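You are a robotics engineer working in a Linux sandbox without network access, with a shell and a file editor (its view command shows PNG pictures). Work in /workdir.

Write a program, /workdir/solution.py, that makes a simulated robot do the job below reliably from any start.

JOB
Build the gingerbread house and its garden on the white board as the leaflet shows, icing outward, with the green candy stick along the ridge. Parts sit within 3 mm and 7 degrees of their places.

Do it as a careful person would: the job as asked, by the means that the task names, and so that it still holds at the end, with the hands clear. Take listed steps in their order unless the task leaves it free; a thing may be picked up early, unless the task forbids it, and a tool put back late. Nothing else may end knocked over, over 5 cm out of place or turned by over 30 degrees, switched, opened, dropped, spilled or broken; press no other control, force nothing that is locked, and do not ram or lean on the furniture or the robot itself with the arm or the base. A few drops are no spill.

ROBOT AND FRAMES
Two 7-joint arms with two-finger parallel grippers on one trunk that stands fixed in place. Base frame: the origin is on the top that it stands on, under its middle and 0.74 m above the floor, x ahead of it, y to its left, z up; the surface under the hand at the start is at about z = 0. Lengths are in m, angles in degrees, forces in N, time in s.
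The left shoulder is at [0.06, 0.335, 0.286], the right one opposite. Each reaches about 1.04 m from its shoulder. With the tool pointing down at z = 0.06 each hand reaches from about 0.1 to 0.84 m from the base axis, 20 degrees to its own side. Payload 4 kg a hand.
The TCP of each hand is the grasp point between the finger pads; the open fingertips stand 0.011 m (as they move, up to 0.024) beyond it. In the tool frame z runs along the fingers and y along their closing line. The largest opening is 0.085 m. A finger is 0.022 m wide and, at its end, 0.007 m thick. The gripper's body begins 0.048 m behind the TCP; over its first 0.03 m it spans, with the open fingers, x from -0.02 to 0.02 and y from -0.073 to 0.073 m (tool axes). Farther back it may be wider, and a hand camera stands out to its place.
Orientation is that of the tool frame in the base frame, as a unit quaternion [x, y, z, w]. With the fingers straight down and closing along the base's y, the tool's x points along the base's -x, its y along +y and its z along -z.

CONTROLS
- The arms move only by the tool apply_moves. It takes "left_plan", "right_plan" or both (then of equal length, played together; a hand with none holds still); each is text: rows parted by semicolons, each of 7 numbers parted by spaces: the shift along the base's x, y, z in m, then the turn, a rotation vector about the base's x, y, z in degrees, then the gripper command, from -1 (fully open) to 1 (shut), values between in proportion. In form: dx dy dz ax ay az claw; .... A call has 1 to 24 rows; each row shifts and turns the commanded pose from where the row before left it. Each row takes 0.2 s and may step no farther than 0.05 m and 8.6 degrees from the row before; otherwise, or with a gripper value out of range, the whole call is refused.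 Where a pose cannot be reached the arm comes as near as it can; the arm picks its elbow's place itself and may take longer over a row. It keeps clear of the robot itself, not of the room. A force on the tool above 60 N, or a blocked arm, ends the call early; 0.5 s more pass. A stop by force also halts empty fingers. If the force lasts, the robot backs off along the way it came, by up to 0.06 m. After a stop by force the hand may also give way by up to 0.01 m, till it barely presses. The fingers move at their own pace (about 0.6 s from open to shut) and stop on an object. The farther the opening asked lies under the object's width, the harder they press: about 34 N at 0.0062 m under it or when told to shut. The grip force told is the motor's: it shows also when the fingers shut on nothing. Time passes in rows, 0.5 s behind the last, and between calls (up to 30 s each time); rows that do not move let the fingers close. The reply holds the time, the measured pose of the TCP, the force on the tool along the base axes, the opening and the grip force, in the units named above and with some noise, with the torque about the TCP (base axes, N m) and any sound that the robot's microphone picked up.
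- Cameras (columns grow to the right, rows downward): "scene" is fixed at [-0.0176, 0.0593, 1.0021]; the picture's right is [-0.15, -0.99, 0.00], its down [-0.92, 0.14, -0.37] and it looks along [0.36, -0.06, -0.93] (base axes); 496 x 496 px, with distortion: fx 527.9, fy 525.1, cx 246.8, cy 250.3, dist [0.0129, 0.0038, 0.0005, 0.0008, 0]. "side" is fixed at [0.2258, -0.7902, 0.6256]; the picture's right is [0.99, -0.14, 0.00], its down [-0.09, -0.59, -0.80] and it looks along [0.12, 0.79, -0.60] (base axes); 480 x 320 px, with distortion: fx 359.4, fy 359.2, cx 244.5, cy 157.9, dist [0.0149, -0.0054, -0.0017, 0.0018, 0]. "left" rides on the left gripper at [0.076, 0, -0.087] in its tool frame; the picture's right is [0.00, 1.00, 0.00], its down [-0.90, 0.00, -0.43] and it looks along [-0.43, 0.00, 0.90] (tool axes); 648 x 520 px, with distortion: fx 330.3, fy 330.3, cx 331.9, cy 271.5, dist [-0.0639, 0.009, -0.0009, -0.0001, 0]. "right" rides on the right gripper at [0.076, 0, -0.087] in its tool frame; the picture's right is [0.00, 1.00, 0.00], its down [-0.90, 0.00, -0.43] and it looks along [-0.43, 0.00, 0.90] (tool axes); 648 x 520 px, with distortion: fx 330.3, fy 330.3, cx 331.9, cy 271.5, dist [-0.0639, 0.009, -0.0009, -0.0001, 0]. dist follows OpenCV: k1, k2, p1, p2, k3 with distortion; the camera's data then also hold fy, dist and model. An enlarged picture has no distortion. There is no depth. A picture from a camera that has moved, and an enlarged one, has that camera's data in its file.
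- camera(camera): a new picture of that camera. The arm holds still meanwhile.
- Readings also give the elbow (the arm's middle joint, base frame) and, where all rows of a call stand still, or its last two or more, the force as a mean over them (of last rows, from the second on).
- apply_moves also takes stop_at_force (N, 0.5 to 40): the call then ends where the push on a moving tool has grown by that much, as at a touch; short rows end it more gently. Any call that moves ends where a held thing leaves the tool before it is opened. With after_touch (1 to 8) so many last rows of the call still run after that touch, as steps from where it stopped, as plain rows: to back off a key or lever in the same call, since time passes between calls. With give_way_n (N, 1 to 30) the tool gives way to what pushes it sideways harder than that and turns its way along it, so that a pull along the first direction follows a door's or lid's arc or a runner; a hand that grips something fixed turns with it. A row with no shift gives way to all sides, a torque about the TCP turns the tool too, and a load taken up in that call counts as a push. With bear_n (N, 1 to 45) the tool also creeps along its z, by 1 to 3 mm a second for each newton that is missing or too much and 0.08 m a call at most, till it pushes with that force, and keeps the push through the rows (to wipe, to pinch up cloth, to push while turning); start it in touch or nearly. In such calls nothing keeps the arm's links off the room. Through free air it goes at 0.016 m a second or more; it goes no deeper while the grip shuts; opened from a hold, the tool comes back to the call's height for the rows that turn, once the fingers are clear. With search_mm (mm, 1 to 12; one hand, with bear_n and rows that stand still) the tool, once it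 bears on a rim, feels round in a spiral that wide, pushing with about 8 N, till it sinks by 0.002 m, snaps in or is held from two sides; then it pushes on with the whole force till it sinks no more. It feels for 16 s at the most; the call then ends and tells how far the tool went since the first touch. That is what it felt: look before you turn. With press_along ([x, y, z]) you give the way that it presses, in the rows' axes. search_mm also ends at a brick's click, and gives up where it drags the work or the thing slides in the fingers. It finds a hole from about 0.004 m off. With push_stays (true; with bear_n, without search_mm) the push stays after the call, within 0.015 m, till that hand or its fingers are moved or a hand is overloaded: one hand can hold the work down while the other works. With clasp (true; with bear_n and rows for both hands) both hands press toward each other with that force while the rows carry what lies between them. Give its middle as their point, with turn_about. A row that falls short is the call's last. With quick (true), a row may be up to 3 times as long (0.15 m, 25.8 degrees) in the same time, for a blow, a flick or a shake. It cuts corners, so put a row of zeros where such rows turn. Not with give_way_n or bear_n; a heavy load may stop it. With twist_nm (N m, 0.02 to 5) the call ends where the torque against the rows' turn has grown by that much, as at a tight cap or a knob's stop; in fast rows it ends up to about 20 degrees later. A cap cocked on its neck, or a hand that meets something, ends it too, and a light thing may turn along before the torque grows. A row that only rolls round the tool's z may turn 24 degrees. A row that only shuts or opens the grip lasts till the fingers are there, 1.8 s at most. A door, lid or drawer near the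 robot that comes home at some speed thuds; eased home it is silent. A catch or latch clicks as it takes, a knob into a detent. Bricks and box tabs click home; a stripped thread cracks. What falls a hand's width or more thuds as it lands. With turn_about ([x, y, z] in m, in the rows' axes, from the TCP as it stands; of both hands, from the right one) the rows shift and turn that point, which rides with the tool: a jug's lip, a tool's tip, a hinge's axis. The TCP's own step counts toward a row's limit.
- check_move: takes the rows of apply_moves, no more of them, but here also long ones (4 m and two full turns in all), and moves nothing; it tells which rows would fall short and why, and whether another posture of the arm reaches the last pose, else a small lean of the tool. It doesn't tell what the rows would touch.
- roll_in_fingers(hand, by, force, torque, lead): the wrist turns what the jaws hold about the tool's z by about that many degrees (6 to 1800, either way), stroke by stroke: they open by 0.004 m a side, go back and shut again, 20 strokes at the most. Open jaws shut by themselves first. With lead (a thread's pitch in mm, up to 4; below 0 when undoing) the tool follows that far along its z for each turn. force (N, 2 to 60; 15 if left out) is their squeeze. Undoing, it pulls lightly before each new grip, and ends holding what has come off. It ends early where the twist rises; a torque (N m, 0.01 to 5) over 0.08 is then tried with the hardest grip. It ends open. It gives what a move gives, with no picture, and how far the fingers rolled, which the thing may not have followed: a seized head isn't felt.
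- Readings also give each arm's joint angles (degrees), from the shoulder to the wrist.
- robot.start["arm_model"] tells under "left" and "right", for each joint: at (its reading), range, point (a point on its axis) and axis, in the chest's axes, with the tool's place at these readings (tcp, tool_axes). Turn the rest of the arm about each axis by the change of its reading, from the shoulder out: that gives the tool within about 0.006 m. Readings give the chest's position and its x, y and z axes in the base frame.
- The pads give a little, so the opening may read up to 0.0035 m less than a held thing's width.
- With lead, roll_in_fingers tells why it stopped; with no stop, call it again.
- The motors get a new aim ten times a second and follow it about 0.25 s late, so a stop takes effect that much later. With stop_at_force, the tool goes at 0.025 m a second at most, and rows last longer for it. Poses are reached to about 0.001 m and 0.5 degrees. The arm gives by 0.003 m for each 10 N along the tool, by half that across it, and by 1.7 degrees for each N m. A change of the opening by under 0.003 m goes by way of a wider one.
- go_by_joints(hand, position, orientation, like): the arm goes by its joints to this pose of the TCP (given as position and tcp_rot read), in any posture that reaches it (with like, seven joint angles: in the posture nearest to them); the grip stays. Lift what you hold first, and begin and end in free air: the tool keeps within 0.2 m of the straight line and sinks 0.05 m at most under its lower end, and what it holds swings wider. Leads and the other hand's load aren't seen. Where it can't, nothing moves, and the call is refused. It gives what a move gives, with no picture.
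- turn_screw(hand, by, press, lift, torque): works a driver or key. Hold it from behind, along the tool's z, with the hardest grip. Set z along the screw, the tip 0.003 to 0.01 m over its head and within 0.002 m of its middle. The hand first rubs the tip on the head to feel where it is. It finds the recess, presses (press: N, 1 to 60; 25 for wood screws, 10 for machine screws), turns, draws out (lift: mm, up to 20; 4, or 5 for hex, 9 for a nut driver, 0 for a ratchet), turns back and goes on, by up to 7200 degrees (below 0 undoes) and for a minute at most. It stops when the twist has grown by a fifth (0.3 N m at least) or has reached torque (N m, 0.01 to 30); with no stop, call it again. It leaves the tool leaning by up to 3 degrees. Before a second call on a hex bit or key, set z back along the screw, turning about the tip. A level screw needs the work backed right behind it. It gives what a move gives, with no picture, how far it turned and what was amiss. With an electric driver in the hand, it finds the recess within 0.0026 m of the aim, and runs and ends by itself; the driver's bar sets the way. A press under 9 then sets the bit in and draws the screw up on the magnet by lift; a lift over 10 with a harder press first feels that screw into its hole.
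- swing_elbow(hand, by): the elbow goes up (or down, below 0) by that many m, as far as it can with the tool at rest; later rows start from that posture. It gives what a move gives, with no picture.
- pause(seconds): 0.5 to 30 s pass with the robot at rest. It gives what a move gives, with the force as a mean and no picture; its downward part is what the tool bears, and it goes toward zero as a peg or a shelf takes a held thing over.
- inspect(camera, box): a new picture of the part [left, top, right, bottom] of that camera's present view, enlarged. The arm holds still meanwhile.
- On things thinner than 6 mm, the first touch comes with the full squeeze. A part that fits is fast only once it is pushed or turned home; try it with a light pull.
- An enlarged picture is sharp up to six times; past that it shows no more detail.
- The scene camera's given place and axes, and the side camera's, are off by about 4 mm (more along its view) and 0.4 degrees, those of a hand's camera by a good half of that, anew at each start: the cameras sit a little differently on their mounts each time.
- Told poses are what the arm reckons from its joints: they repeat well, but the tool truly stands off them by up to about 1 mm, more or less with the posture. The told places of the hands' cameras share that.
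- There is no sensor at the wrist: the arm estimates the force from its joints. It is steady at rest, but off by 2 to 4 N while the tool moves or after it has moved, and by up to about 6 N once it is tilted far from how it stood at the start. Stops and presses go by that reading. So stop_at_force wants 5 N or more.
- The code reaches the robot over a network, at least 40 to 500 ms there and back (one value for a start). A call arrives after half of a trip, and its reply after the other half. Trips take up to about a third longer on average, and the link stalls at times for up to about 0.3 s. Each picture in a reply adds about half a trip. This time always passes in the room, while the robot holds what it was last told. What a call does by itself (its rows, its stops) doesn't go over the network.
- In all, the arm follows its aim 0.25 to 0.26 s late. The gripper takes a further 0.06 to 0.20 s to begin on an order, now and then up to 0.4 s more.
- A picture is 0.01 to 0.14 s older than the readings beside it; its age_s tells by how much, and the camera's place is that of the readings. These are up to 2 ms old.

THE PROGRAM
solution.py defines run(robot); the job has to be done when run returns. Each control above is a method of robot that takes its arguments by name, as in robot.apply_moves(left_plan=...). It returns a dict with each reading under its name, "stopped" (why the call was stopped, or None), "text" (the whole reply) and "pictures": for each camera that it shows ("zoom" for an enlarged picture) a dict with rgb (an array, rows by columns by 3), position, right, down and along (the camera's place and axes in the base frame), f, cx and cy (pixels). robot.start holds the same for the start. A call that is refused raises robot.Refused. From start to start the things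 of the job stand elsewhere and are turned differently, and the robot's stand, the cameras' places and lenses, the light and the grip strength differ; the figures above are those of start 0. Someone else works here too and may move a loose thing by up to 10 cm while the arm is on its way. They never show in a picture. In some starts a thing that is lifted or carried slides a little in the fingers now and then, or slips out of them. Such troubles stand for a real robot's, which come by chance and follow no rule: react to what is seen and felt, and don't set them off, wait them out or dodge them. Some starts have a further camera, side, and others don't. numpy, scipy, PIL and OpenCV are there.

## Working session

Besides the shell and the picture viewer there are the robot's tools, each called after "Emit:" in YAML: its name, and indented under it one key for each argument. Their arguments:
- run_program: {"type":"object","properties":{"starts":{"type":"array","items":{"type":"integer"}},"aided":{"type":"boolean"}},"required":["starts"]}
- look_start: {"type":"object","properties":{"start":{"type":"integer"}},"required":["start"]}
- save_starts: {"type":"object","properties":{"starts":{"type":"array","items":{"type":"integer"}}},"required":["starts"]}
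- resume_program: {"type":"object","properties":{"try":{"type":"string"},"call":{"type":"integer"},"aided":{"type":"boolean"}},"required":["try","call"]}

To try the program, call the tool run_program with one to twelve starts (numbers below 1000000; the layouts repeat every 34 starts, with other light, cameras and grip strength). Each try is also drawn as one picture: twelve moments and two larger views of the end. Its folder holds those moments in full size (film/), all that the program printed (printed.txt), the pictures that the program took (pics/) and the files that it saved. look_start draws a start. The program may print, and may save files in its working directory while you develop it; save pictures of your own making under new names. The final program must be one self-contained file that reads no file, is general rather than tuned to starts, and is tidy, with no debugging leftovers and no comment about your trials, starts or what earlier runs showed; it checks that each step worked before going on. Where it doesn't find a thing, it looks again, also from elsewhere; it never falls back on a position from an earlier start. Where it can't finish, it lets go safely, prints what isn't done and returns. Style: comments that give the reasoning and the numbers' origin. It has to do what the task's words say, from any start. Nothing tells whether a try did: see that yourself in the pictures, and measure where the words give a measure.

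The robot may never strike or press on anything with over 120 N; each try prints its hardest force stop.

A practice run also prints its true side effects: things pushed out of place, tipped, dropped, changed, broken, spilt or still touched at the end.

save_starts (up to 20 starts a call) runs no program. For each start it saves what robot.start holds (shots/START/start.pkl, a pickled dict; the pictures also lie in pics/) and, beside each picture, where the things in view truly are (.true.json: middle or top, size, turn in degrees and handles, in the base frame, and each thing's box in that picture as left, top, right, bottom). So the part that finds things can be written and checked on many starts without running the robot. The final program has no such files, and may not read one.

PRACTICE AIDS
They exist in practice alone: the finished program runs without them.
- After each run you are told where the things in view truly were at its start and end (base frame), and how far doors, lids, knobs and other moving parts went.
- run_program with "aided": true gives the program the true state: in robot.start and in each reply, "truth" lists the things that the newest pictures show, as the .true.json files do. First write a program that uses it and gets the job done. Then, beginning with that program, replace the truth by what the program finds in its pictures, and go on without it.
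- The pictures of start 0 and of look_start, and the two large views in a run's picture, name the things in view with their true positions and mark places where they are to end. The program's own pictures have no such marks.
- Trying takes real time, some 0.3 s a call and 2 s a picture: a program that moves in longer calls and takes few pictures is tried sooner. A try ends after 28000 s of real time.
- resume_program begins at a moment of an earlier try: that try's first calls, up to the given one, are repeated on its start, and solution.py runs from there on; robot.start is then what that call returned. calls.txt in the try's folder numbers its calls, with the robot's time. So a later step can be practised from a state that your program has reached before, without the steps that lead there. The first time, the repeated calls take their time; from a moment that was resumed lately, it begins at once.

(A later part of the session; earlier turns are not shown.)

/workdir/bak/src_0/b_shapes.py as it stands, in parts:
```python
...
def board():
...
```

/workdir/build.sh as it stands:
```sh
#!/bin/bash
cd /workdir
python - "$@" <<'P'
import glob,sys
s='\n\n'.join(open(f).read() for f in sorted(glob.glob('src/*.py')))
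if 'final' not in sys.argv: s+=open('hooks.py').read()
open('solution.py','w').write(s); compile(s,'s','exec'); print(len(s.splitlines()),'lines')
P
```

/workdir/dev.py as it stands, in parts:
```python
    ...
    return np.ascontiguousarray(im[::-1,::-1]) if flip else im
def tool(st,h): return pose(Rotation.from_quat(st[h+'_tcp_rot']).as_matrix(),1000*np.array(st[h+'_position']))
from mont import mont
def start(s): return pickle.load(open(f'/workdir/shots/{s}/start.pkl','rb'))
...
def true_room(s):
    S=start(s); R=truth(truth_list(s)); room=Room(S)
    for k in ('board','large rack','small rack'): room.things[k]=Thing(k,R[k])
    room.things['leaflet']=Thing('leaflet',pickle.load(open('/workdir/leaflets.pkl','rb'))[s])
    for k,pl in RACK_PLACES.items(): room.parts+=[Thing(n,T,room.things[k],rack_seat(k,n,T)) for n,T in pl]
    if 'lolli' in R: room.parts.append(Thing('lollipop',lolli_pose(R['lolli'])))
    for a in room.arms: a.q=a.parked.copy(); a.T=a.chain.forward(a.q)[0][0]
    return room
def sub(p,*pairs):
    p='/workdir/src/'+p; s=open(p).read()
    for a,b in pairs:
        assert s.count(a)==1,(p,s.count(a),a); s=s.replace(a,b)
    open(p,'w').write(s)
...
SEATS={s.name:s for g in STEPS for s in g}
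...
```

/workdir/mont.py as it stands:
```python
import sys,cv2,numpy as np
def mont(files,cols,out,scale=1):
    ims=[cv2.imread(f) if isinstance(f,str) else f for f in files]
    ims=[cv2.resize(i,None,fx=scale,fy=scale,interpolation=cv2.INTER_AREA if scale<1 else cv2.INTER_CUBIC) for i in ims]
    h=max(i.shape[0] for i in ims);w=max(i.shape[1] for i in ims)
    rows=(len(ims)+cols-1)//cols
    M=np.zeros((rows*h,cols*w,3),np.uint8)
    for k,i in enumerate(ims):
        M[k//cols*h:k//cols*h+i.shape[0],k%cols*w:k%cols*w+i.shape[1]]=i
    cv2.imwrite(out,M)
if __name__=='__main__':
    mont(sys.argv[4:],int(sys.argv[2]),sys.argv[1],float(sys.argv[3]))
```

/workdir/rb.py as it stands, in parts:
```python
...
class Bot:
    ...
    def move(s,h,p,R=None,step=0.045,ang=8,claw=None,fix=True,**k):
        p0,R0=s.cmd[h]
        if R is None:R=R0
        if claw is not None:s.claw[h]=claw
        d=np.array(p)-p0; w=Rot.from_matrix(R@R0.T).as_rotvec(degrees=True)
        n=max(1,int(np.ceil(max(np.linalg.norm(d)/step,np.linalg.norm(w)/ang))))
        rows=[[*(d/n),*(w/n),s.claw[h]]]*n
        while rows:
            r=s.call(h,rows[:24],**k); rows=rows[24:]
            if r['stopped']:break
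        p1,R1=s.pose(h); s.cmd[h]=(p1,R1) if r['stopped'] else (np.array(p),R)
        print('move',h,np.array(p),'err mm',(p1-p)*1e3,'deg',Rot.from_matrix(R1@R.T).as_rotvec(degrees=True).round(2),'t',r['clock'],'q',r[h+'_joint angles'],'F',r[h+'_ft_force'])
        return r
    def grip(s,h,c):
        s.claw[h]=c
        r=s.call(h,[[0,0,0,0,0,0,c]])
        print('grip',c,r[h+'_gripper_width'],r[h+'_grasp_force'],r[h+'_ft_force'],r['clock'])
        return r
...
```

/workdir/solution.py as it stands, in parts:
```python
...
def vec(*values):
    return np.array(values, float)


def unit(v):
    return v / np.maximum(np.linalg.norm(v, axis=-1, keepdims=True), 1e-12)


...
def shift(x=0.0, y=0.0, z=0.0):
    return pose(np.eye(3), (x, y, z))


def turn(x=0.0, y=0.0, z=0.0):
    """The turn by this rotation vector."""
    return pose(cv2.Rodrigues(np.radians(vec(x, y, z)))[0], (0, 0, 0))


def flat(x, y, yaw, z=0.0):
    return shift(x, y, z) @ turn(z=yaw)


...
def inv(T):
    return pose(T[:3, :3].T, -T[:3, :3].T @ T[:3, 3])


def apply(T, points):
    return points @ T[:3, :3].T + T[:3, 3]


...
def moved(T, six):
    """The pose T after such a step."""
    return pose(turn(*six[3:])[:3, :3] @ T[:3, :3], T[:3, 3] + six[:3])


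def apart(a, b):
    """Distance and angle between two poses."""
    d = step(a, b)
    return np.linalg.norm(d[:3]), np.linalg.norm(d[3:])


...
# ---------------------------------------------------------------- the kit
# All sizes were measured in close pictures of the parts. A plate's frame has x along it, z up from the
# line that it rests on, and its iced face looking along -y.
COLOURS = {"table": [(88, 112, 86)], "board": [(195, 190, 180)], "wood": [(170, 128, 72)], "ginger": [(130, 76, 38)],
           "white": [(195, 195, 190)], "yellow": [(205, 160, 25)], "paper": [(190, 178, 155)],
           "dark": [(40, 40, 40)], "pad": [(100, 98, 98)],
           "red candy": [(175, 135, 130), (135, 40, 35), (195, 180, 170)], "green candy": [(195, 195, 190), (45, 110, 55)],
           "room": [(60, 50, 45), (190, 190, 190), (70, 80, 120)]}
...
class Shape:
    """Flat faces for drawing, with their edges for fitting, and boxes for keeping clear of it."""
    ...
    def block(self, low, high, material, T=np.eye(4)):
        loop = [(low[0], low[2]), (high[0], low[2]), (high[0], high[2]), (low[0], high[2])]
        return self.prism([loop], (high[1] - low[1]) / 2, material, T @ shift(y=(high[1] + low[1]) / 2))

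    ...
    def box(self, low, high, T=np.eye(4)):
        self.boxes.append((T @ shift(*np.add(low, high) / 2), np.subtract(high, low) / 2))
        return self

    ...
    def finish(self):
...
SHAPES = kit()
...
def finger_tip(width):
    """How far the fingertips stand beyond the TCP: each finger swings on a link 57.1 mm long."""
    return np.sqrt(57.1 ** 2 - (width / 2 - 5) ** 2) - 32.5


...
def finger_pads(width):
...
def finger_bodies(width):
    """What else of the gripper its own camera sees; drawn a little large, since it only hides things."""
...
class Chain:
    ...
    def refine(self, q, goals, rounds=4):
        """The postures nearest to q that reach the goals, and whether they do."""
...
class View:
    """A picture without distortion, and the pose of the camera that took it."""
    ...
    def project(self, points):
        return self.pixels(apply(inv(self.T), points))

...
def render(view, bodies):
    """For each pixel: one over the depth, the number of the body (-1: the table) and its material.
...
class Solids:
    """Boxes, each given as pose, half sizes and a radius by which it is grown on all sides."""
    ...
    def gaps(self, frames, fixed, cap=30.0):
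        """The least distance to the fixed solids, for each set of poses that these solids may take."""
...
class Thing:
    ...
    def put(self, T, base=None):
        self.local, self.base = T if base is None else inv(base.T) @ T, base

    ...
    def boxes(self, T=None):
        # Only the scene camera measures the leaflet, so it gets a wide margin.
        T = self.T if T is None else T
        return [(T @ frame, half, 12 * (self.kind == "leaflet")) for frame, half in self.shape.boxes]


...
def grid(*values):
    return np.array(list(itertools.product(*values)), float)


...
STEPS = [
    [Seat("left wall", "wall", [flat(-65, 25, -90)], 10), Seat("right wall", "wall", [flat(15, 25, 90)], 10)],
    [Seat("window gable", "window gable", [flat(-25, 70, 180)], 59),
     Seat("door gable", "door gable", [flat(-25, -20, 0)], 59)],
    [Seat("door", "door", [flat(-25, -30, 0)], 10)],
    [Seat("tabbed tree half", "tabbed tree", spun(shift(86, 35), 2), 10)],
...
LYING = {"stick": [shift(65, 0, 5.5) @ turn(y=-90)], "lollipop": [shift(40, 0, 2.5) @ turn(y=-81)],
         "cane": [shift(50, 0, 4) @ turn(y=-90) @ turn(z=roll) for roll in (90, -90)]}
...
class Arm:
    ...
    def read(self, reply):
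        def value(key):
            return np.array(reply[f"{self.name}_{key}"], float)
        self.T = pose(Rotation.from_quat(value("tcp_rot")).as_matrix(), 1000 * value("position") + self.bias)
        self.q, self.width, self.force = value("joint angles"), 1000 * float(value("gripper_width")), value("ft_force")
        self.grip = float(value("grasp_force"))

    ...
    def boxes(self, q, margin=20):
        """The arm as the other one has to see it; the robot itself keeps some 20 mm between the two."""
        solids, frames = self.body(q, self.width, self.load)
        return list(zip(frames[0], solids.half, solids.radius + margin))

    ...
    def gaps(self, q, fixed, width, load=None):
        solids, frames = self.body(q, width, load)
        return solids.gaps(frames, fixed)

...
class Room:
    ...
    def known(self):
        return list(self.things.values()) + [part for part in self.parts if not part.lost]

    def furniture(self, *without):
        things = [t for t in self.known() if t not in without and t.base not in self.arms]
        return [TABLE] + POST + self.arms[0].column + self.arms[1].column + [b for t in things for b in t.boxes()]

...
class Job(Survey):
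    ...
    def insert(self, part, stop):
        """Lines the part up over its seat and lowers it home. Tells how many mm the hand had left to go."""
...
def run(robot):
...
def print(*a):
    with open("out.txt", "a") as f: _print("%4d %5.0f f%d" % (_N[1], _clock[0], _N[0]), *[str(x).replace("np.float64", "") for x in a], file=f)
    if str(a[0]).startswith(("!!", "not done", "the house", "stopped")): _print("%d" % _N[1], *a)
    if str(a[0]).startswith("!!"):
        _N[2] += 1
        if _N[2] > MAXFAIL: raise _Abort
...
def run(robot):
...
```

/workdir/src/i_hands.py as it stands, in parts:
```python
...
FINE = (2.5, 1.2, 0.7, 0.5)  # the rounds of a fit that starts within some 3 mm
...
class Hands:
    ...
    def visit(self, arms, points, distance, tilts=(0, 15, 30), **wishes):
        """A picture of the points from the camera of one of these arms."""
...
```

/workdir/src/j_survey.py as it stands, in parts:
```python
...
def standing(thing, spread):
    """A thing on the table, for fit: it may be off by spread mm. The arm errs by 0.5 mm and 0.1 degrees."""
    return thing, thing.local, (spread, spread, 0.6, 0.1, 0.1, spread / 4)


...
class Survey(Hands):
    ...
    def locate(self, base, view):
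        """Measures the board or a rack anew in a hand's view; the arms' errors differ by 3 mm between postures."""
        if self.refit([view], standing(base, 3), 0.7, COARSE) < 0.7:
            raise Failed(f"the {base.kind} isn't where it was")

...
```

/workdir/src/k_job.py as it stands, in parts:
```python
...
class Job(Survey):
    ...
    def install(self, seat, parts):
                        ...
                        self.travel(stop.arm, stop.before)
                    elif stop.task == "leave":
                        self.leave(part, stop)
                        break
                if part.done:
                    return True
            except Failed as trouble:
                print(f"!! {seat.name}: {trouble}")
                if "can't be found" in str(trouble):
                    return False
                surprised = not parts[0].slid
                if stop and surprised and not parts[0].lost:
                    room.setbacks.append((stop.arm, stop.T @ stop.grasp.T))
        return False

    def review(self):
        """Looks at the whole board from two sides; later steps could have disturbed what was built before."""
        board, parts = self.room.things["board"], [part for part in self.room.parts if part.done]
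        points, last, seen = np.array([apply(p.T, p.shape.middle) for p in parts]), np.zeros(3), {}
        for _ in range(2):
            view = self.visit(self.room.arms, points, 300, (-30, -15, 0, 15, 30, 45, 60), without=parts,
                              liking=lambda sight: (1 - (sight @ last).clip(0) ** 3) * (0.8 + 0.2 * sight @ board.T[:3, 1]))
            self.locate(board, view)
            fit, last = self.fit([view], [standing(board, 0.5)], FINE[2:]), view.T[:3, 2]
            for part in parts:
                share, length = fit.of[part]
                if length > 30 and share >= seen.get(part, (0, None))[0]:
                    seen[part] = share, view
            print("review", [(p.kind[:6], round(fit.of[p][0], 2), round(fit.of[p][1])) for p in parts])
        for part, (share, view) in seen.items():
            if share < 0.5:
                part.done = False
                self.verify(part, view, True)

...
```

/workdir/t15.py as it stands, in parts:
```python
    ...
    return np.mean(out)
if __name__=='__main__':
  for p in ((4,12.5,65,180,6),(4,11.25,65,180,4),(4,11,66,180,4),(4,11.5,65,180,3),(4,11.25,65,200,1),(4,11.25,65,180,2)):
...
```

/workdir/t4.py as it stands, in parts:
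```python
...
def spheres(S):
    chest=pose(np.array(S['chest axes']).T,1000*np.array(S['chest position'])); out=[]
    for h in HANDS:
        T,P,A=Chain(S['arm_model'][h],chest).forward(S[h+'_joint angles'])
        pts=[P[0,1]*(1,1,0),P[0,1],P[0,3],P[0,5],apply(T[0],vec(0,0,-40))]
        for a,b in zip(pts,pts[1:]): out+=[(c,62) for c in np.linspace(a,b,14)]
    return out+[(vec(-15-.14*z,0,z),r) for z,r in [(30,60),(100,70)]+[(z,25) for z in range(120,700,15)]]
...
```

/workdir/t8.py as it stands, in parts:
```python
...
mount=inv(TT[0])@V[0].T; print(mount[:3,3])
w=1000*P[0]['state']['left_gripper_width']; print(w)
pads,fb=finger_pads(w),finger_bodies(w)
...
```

```bash
cd /workdir && cat > mock.py <<'E'
"""kinematic stand-in for the robot: python mock.py start [event ...]; events: slide:N drop:N move:N (N = number of the grip)"""
import os,sys,types,shutil,time
import dev as D
from dev import np,cv2,Rotation,shift,turn,inv,apply,pose,vec,flat,unit
def surface(shape):
    pts=[np.linspace(a,b,int(np.linalg.norm(a-b))+2) for a,b in shape.edges]
    if len(shape.faces)<70 or shape is D.SHAPES['roof']:
        loops=shape.faces[0][0]; g=D.grid(np.arange(-70,70,2.),np.arange(-10,110,2.))
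        ins=np.array([cv2.pointPolygonTest(loops[0][:,[0,2]].astype(np.float32),tuple(p),False)>0 for p in g])
        pts+=[np.insert(g[ins],1,y,1) for y in (-3.3,3.3)]
    return np.vstack(pts)
SURF={k:surface(s) for k,s in D.SHAPES.items() if k not in D.REST_HEIGHT}
class Mock:
    class Refused(Exception): pass
    def __init__(s,n,events):
        s.start=D.start(n); s.w=D.true_room(n); s.events=events; s.clock=0; s.grips=0; s.rng=np.random.default_rng(n+int(os.environ.get('SEED',0))); s.timer=None
        for a in s.w.arms: a.read(s.start); a.grip=0
        s.arms={a.name:a for a in s.w.arms}; s.warned=set()
    def reply(s,stopped=None):
        r={'clock':s.clock,'stopped':stopped,'text':'','pictures':{}}
        for h,a in s.arms.items():
            r.update({h+'_position':a.T[:3,3]/1000,h+'_tcp_rot':Rotation.from_matrix(a.T[:3,:3]).as_quat(),h+'_joint angles':a.q,h+'_gripper_width':a.width/1000,h+'_ft_force':[0,0,0],h+'_grasp_force':a.grip})
        return r
    def claw(s,a,c):
        w=85*(1-c)/2
        if a.load:
            if w>a.width:
                p=a.load; a.load=None; a.grip=0; a.width=w
                if p.base is a:
                    p.put(p.T)
                    for b in s.w.things.values():
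                        if b.kind!='leaflet' and (np.abs(apply(inv(b.T)@p.T,p.shape.middle)[:2])<b.shape.corners.max(0)[:2]).all(): p.put(p.T,b)
                    for seat in D.SEATS.values():
                        if seat.kind==p.kind=='stick' and p.base is s.w.things['board'] and p.T[2,3]>100: p.local=shift(z=-4.5)@p.local
            return
        if w<a.width-.01:
            tip=D.finger_tip(w)
            for p in s.w.parts:
                x=apply(inv(a.T)@p.T,SURF[p.kind]); x=x[(abs(x[:,0])<11)&(x[:,2]<tip)&(x[:,2]>tip-37)&(abs(x[:,1])<a.width/2+.5)]
                if len(x) and np.ptp(x[:,1])>w:
                    a.load=p; a.width=np.ptp(x[:,1]); a.grip=7; p.put(a.T@shift(y=-(x[:,1].max()+x[:,1].min())/2)@inv(a.T)@p.T,a); s.grips+=1; s.timer=14; return
        a.width=w
    def event(s,a):
        p=a.load
        for e in s.events:
            k,n=e.split(':')[:2]
            if int(n)!=s.grips: continue
            if k=='slide': p.put(shift(z=-7)@p.T,a)
            if k=='move':
                b=s.w.things[(e.split(':')+['board'])[2].replace('_',' ')]; b.local=shift(-50,20)@b.local@turn(z=12)
            if k=='drop':
                a.load=None; a.grip=0; a.width=85*(1-a.c)/2; c=apply(p.T,p.shape.middle); fixed=D.Solids(s.w.furniture(p)[1:]); own=D.Solids(p.boxes(np.eye(4)))
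                for j in range(999):
                    T=flat(*(c[:2]+s.rng.normal(0,30+j,2)),s.rng.uniform(0,360))@(D.LYING[p.kind][s.rng.integers(len(D.LYING[p.kind]))] if p.kind in D.LYING else shift(z=3.3)@turn(x=s.rng.choice([90,-90]))@shift(*-p.shape.middle))
                    if own.gaps(T@own.T,fixed)[0]>8 and T[0,3]>130 and T[0,3]<520: break
                p.put(T); print('mock: dropped',p.kind,T[:3,3].round(),T[2,:3].round(1)); return 'lost'
    def apply_moves(s,**k):
        plans={h:np.array([r.split() for r in k[h+'_plan'].split(';')],float) for h in s.arms if h+'_plan' in k}
        for h,rows in plans.items():
            if len(rows)>24 or np.linalg.norm(rows[:,:3],axis=1).max()>.05 or np.linalg.norm(rows[:,3:6],axis=1).max()>8.6: raise s.Refused('row')
            a=s.arms[h]; qs=[]
            for r in rows:
                a.T=D.moved(a.T,r[:6]*(1000,1000,1000,1,1,1)); q,ok=a.chain.refine(a.q[None],a.T[None],5); a.q=q[0]; a.c=r[6]; s.claw(a,r[6]); s.clock+=.2; qs.append(a.q)
                if a.load and s.timer is not None and r[:3].any():
                    s.timer-=1
                    if s.timer==0 and s.event(a): return s.reply('the held thing left')
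            g=a.gaps(np.array(qs),D.Solids(s.w.furniture(*[p for p in s.w.parts if p is a.load or np.linalg.norm(apply(p.T,p.shape.middle)-a.T[:3,3])<p.shape.radius+25])),a.width).min()
            if g<-1.5: print('mock: collision',h,round(g,1),'at',round(s.clock))
        s.clock+=.7; return s.reply()
    def check_move(s,**k): return {'text':''}
    def picture(s,name,box=None):
        p=dict(s.start['pictures'][name]); p['dist']=None; size=vec(*p['rgb'].shape[1::-1])
        if name in s.arms:
            T=s.arms[name].T@D.HAND_CAMERA; p.update(position=T[:3,3]/1000,right=T[:3,0],down=T[:3,1],along=T[:3,2])
        if box:
            z=size[0]/(box[2]-box[0]); p.update(f=p['f']*z,cx=(p['cx']-box[0])*z,cy=(p['cy']-box[1])*z)
        q=dict(p,rgb=np.zeros((int(2*size[1]),int(2*size[0]),3),np.uint8),f=2*p['f'],cx=2*p['cx']+.5,cy=2*p['cy']+.5); v=D.View(q,name); E=inv(v.T)
        bodies=[(t.shape,t.T) for t in s.w.known()]+[(s.w.backdrop,np.eye(4))]
        for a in s.w.arms: bodies+=[(D.finger_pads(a.width),a.T),(D.finger_bodies(a.width-.01),a.T)]
        for t in s.w.parts:
            if t.kind not in D.LYING:
                ice=D.Shape()
                for y in (-3.5,3.5)[:2 if 'tree' in t.kind or t.kind=='fence' else 1]:
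                    for z in (12,22): ice.block((-10,y-.3,z+t.shape.middle[2]-17),(10,y+.3,z+t.shape.middle[2]-14),'white')
                bodies.append((ice.finish(),t.T))
        near,which,mat=D.render(v,[(sh,E@T) for sh,T in bodies])
        im=np.array([c[0] for c in D.COLOURS.values()],np.float32)[mat]
        gy,gx=np.gradient(near); n=np.dstack([gx*v.f,gy*v.f,near+1e-9]); im*=np.where(which<0,1,.85+.15*unit(n)@unit(vec(.5,.6,.6)))[...,None]
        for j,(sh,T) in enumerate(bodies):
            for m in sh.marks:
                k=np.zeros(which.shape,np.uint8); cv2.fillPoly(k,[np.round(np.clip(v.project(apply(T,m)),-9e3,9e3)*16).astype(np.int32)],1,shift=4); im[(k>0)&(which==j)]*=.4
        p['rgb']=np.clip(cv2.GaussianBlur(cv2.resize(im,None,fx=.5,fy=.5,interpolation=cv2.INTER_AREA),(0,0),.6)+s.rng.normal(0,1.5,p['rgb'].shape),0,255).astype(np.uint8); return p
    def camera(s,camera): return {'pictures':{camera:s.picture(camera)},'text':''}
    def inspect(s,camera,box): return {'pictures':{'zoom':s.picture(camera,box)},'text':''}
if __name__=='__main__':
    n=int(sys.argv[1]); d=f'/workdir/runs/999_start{n}'; shutil.rmtree(d,ignore_errors=True); os.makedirs(d); os.chdir(d)
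    R=Mock(n,sys.argv[2:]); M=types.ModuleType('solution'); exec(compile(open('/workdir/solution.py').read(),'solution.py','exec'),M.__dict__)
    if 'ONLY' in os.environ:
        keep=os.environ['ONLY'].split(','); M.STEPS[:]=[g for g in M.STEPS if any(k in s.name for s in g for k in keep)]
    M.run(R); B=R.w.things['board']; bad=[]
    for g in M.STEPS:
        for seat in g:
            e=min((D.apart(B.T@T@shift(*p.shape.middle),p.T@shift(*p.shape.middle))[0] for p in R.w.parts if p.kind==seat.kind for T in seat.poses))
            if e>2.5: bad.append((seat.name,round(e,1)))
    print('mock',n,'clock',round(R.clock),'bad',bad)
E
export OMP_NUM_THREADS=1 OPENBLAS_NUM_THREADS=1; (timeout 560 python mock.py 0 slide:1 move:4 slide:12 > o1.txt 2>&1 &  timeout 560 python mock.py 4 slide:5 move:3:small_rack > o2.txt 2>&1; wait); cat o1.txt o2.txt
```

```text
43 !! left wall: it has slid in the fingers
112 !! door gable: the board isn't where it was
281 !! right fence: it has slid in the fingers
365 the house and its garden are built
mock 0 clock 551 bad [('left cane', np.float64(2.6)), ('lollipop', np.float64(2.9))]
119 !! door: the small rack isn't where it was
125 !! door: the left arm fell short
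129 !! door: no arm can take it to its place
132 !! door: no arm can take it to its place
133 !! door: no arm can take it to its place
134 !! door: no arm can take it to its place
135 !! door: no arm can take it to its place
136 !! door: no arm can take it to its place
ABORT
mock 4 clock 221 bad [('door', np.float64(365.1)), ('tabbed tree half', np.float64(191.6)), ('pointed tree half', np.float64(149.0)), ('left roof', np.float64(247.9)), ('right roof', np.float64(314.1)), ('candy stick', np.float64(303.9)), ('left fence', np.float64(328.1)), ('right fence', np.float64(222.6)), ('left cane', np.float64(356.0)), ('right cane', np.float64(274.1)), ('lollipop', np.float64(142.5))]
```

```bash
cd /workdir && awk '$1>=112' runs/999_start4/out.txt | cut -c1-150 | head -30; grep -n "measured\|fingers\|over\|review" runs/999_start0/out.txt | cut -c1-250; awk '$1>=286' runs/999_start0/out.txt | cut -c1-150 | head -40
```

```text
 119   197 f36   refit small rack 0.26 912 [-0.1 19.8  0.4 -0.   0.   4.4]
 119   197 f36 !! door: the small rack isn't where it was
 125   213 f36 !! door: the left arm fell short
 126   213 f36 over board 0.99 0.98 [3. 1.]
 126   213 f36 over large rack 0.98 0.98 [6. 1.]
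 126   213 f36 over small rack 0.25 0.99 [53. 12.]
 126   213 f36 over leaflet 1.0 1.0 [1. 0.]
 129   217 f37   refit small rack 1.0 728 [-1.4  0.3 -1.9  0.   0.  -0.2]
 129   217 f37 !! door: no arm can take it to its place
 132   221 f37 over board 0.98 0.97 [4. 1.]
 132   221 f37 over large rack 0.98 0.98 [6. 1.]
 132   221 f37 over small rack 0.99 0.99 [2. 0.]
 132   221 f37 over leaflet 1.0 1.0 [1. 0.]
 132   221 f37 !! door: no arm can take it to its place
 133   221 f37 over board 0.99 0.98 [4. 1.]
 133   221 f37 over large rack 0.98 0.98 [6. 1.]
 133   221 f37 over small rack 0.99 0.99 [2. 0.]
 133   221 f37 over leaflet 1.0 1.0 [1. 0.]
 133   221 f37 !! door: no arm can take it to its place
 134   221 f37 over board 0.99 0.98 [4. 1.]
 134   221 f37 over large rack 0.98 0.98 [6. 1.]
 134   221 f37 over small rack 0.99 1.0 [2. 0.]
 134   221 f37 over leaflet 1.0 1.0 [1. 0.]
 134   221 f37 !! door: no arm can take it to its place
 135   221 f37 over board 0.99 0.98 [4. 1.]
 135   221 f37 over large rack 0.98 0.98 [6. 1.]
 135   221 f37 over small rack 0.98 0.99 [2. 0.]
 135   221 f37 over leaflet 1.0 1.0 [1. 0.]
 135   221 f37 !! door: no arm can take it to its place
 136   221 f37 over board 0.99 0.97 [4. 1.]
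18:  43    85 f11 !! left wall: it has slid in the fingers
19:  47    90 f12   fingers [  0.79 107.02]
23:  47    90 f15  measured [ 1.   0.1  7.3  0.  -0.1 -0. ]
75: 118   198 f37 over board 0.07 0.92 [54. 12.]
76: 118   198 f37 over large rack 0.95 0.95 [4. 0.]
77: 118   198 f37 over small rack 0.89 0.89 [2. 0.]
78: 118   198 f37 over leaflet 1.0 1.0 [1. 0.]
212: 281   432 f96 !! right fence: it has slid in the fingers
213: 285   435 f97   fingers [  0.74 163.92]
217: 285   435 f100  measured [-1.3  0.   7.2 -0.   0.   0. ]
278: 359   538 f127 review [('wall', (1.0), 44), ('wall', (1.0), 5), ('door g', (1.0), 32), ('window', (1.0), 26), ('roof', (1.0), 169), ('roof', (1.0), 220), ('door', (1.0), 50), ('fence', (0.98), 157), ('fence', (1.0), 175), ('tabbed', (0.98), 269)
280: 362   542 f129 review [('wall', (0.0), 0), ('wall', (0.0), 0), ('door g', (1.0), 31), ('window', (1.0), 38), ('roof', (0.99), 444), ('roof', (0.8), 16), ('door', (0.0), 0), ('fence', (0.0), 0), ('fence', (0.95), 159), ('tabbed', (0.0), 0), ('poi
 288   438 f101   refit board 1.0 279 [ 0.   0.  -0.   0.1 -0.  -0. ]
 288   438 f102   refit fence 1.0 94 [-0.1  0.   0.  -0.  -0.1 -0. ]
 288   438 f102  held 1.0 0.0 0.1 False
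 291   442 f102   line [ 0. -0.  0. -0.  0.  0.]
 292   443 f102  in -1.0 [-0.  0.  1. -0.  0.  0.]
 293   443 f103   refit fence 1.0 94 [-0.1  0.   0.1 -0.  -0.1 -0. ]
 293   443 f103  held 1.0 0.1 0.1 False
 296   446 f104   refit board 1.0 371 [ 0.   0.1 -0.   0.2  0.  -0.1]
 296   446 f105   refit fence 1.0 146 [-0.   0.  -0.  -0.   0.   0.1]
 296   446 f105  verify 1 [-0.   0.  -0.  -0.   0.   0.1]
 296   446 f105  verify 1 [-0.   0.  -0.  -0.   0.   0.1]
 296   446 f105 plan left cane 1.4 [('leave', 'left', 'left cane')] 30.4 [ 0.   -0.26 -0.97] [11. -2. 56.]
 300   451 f106   refit small rack 1.0 1183 [ 0.2 -0.2  0.2 -0.  -0.1  0. ]
 300   451 f107   refit cane 1.0 106 [ 0.  -0.   0.   0.1 -0.1 -0.2]
 302   456 f107  at [-0.  0.  0. -0. -0. -0.]
 303   457 f107  grip 30.4 30.3 7.0
 307   463 f108   refit board 1.0 321 [-0.2 -0.6  0.   0.2 -0.1 -0.2]
 307   463 f109   refit cane 1.0 124 [ 1.1 -0.3 -0.1  0.3  0.5 -0.1]
 307   463 f109  held 1.0 0.6 0.6 False
 310   467 f109   line [ 0. -0. -0. -0.  0.  0.]
 311   469 f109  in -1.0 [ 0.  0.  1. -0.  0.  0.]
 312   469 f110   refit cane 1.0 87 [-0.2 -0.  -0.4  0.1 -0.3 -0.2]
 312   469 f110  held 1.0 0.3 0.3 False
 315   472 f111   refit board 1.0 497 [ 0.3  0.1 -0.  -0.1 -0.2  0.1]
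 315   472 f112   refit cane 1.0 116 [ 0.1  0.  -0.  -0.1 -0.4 -0.1]
 315   472 f112  verify 1 [-0.2  0.1 -0.1 -0.1 -0.4 -0.1]
 315   472 f112  verify 1 [-0.2  0.1 -0.1 -0.1 -0.4 -0.1]
 315   472 f112 plan right cane 1.6 [('leave', 'left', 'right cane')] 30.4 [ 0.    0.07 -1.  ] [11. -5. 54.]
 319   477 f113   refit small rack 1.0 1087 [-0.1 -0.  -0.1  0.  -0.  -0.1]
 319   477 f114   refit cane 1.0 182 [ 0.1 -0.   0.  -0.   0.   0.1]
 321   481 f114  at [ 0.  0. -0. -0. -0.  0.]
 322   482 f114  grip 30.4 30.3 7.0
 327   491 f115   refit board 1.0 476 [ 0.1  0.7  0.4 -0.2  0.3  0.2]
 327   491 f116   refit cane 1.0 216 [ 0.3 -0.1 -0.3  0.  -0.1  0.2]
 327   491 f116  held 1.0 0.6 0.2 False
 330   495 f116   line [ 0. -0. -0. -0. -0. -0.]
 331   497 f116  in -1.0 [-0.  0.  1. -0. -0. -0.]
 332   497 f117   refit cane 1.0 176 [ 1.1 -0.2 -0.1  0.2  0.7 -0.3]
 332   497 f117  held 1.0 0.3 0.8 False
 335   500 f118   refit board 0.99 540 [-0.1 -0.   0.1 -0.1  0.3  0. ]
```

```bash
cd /workdir && python - <<'P'
from dev import *
sub('k_job.py',('''        points, last, seen = np.array([apply(p.T, p.shape.middle) for p in parts]), np.zeros(3), {}
        for _ in range(2):
            view = self.visit(self.room.arms, points, 300, (-30, -15, 0, 15, 30, 45, 60), without=parts,
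                              liking=lambda sight: (1 - (sight @ last).clip(0) ** 3) * (0.8 + 0.2 * sight @ board.T[:3, 1]))
            self.locate(board, view)
            fit, last = self.fit([view], [standing(board, 0.5)], FINE[2:]), view.T[:3, 2]
''','''        points, seen = np.array([apply(p.T, p.shape.middle) for p in parts]), {}
        for side in (1, -1):
            best = board.T[:3, :3] @ unit(vec(0.5 * side, 0.6, -1))
            view = self.visit(self.room.arms, points, 280, (-15, 0, 15, 30, 45, 60), without=parts,
                              liking=lambda sight: (sight @ best).clip(0) ** 3)
            self.locate(board, view)
            fit = self.fit([view], [standing(board, 0.5)], FINE[2:])
'''),
('''                if "can't be found" in str(trouble):''','''                if "can't be found" in str(trouble) or "no arm can" in str(trouble) and surprised:'''))
P
./build.sh; rm -rf runs/999*
```

```text
2176 lines
```

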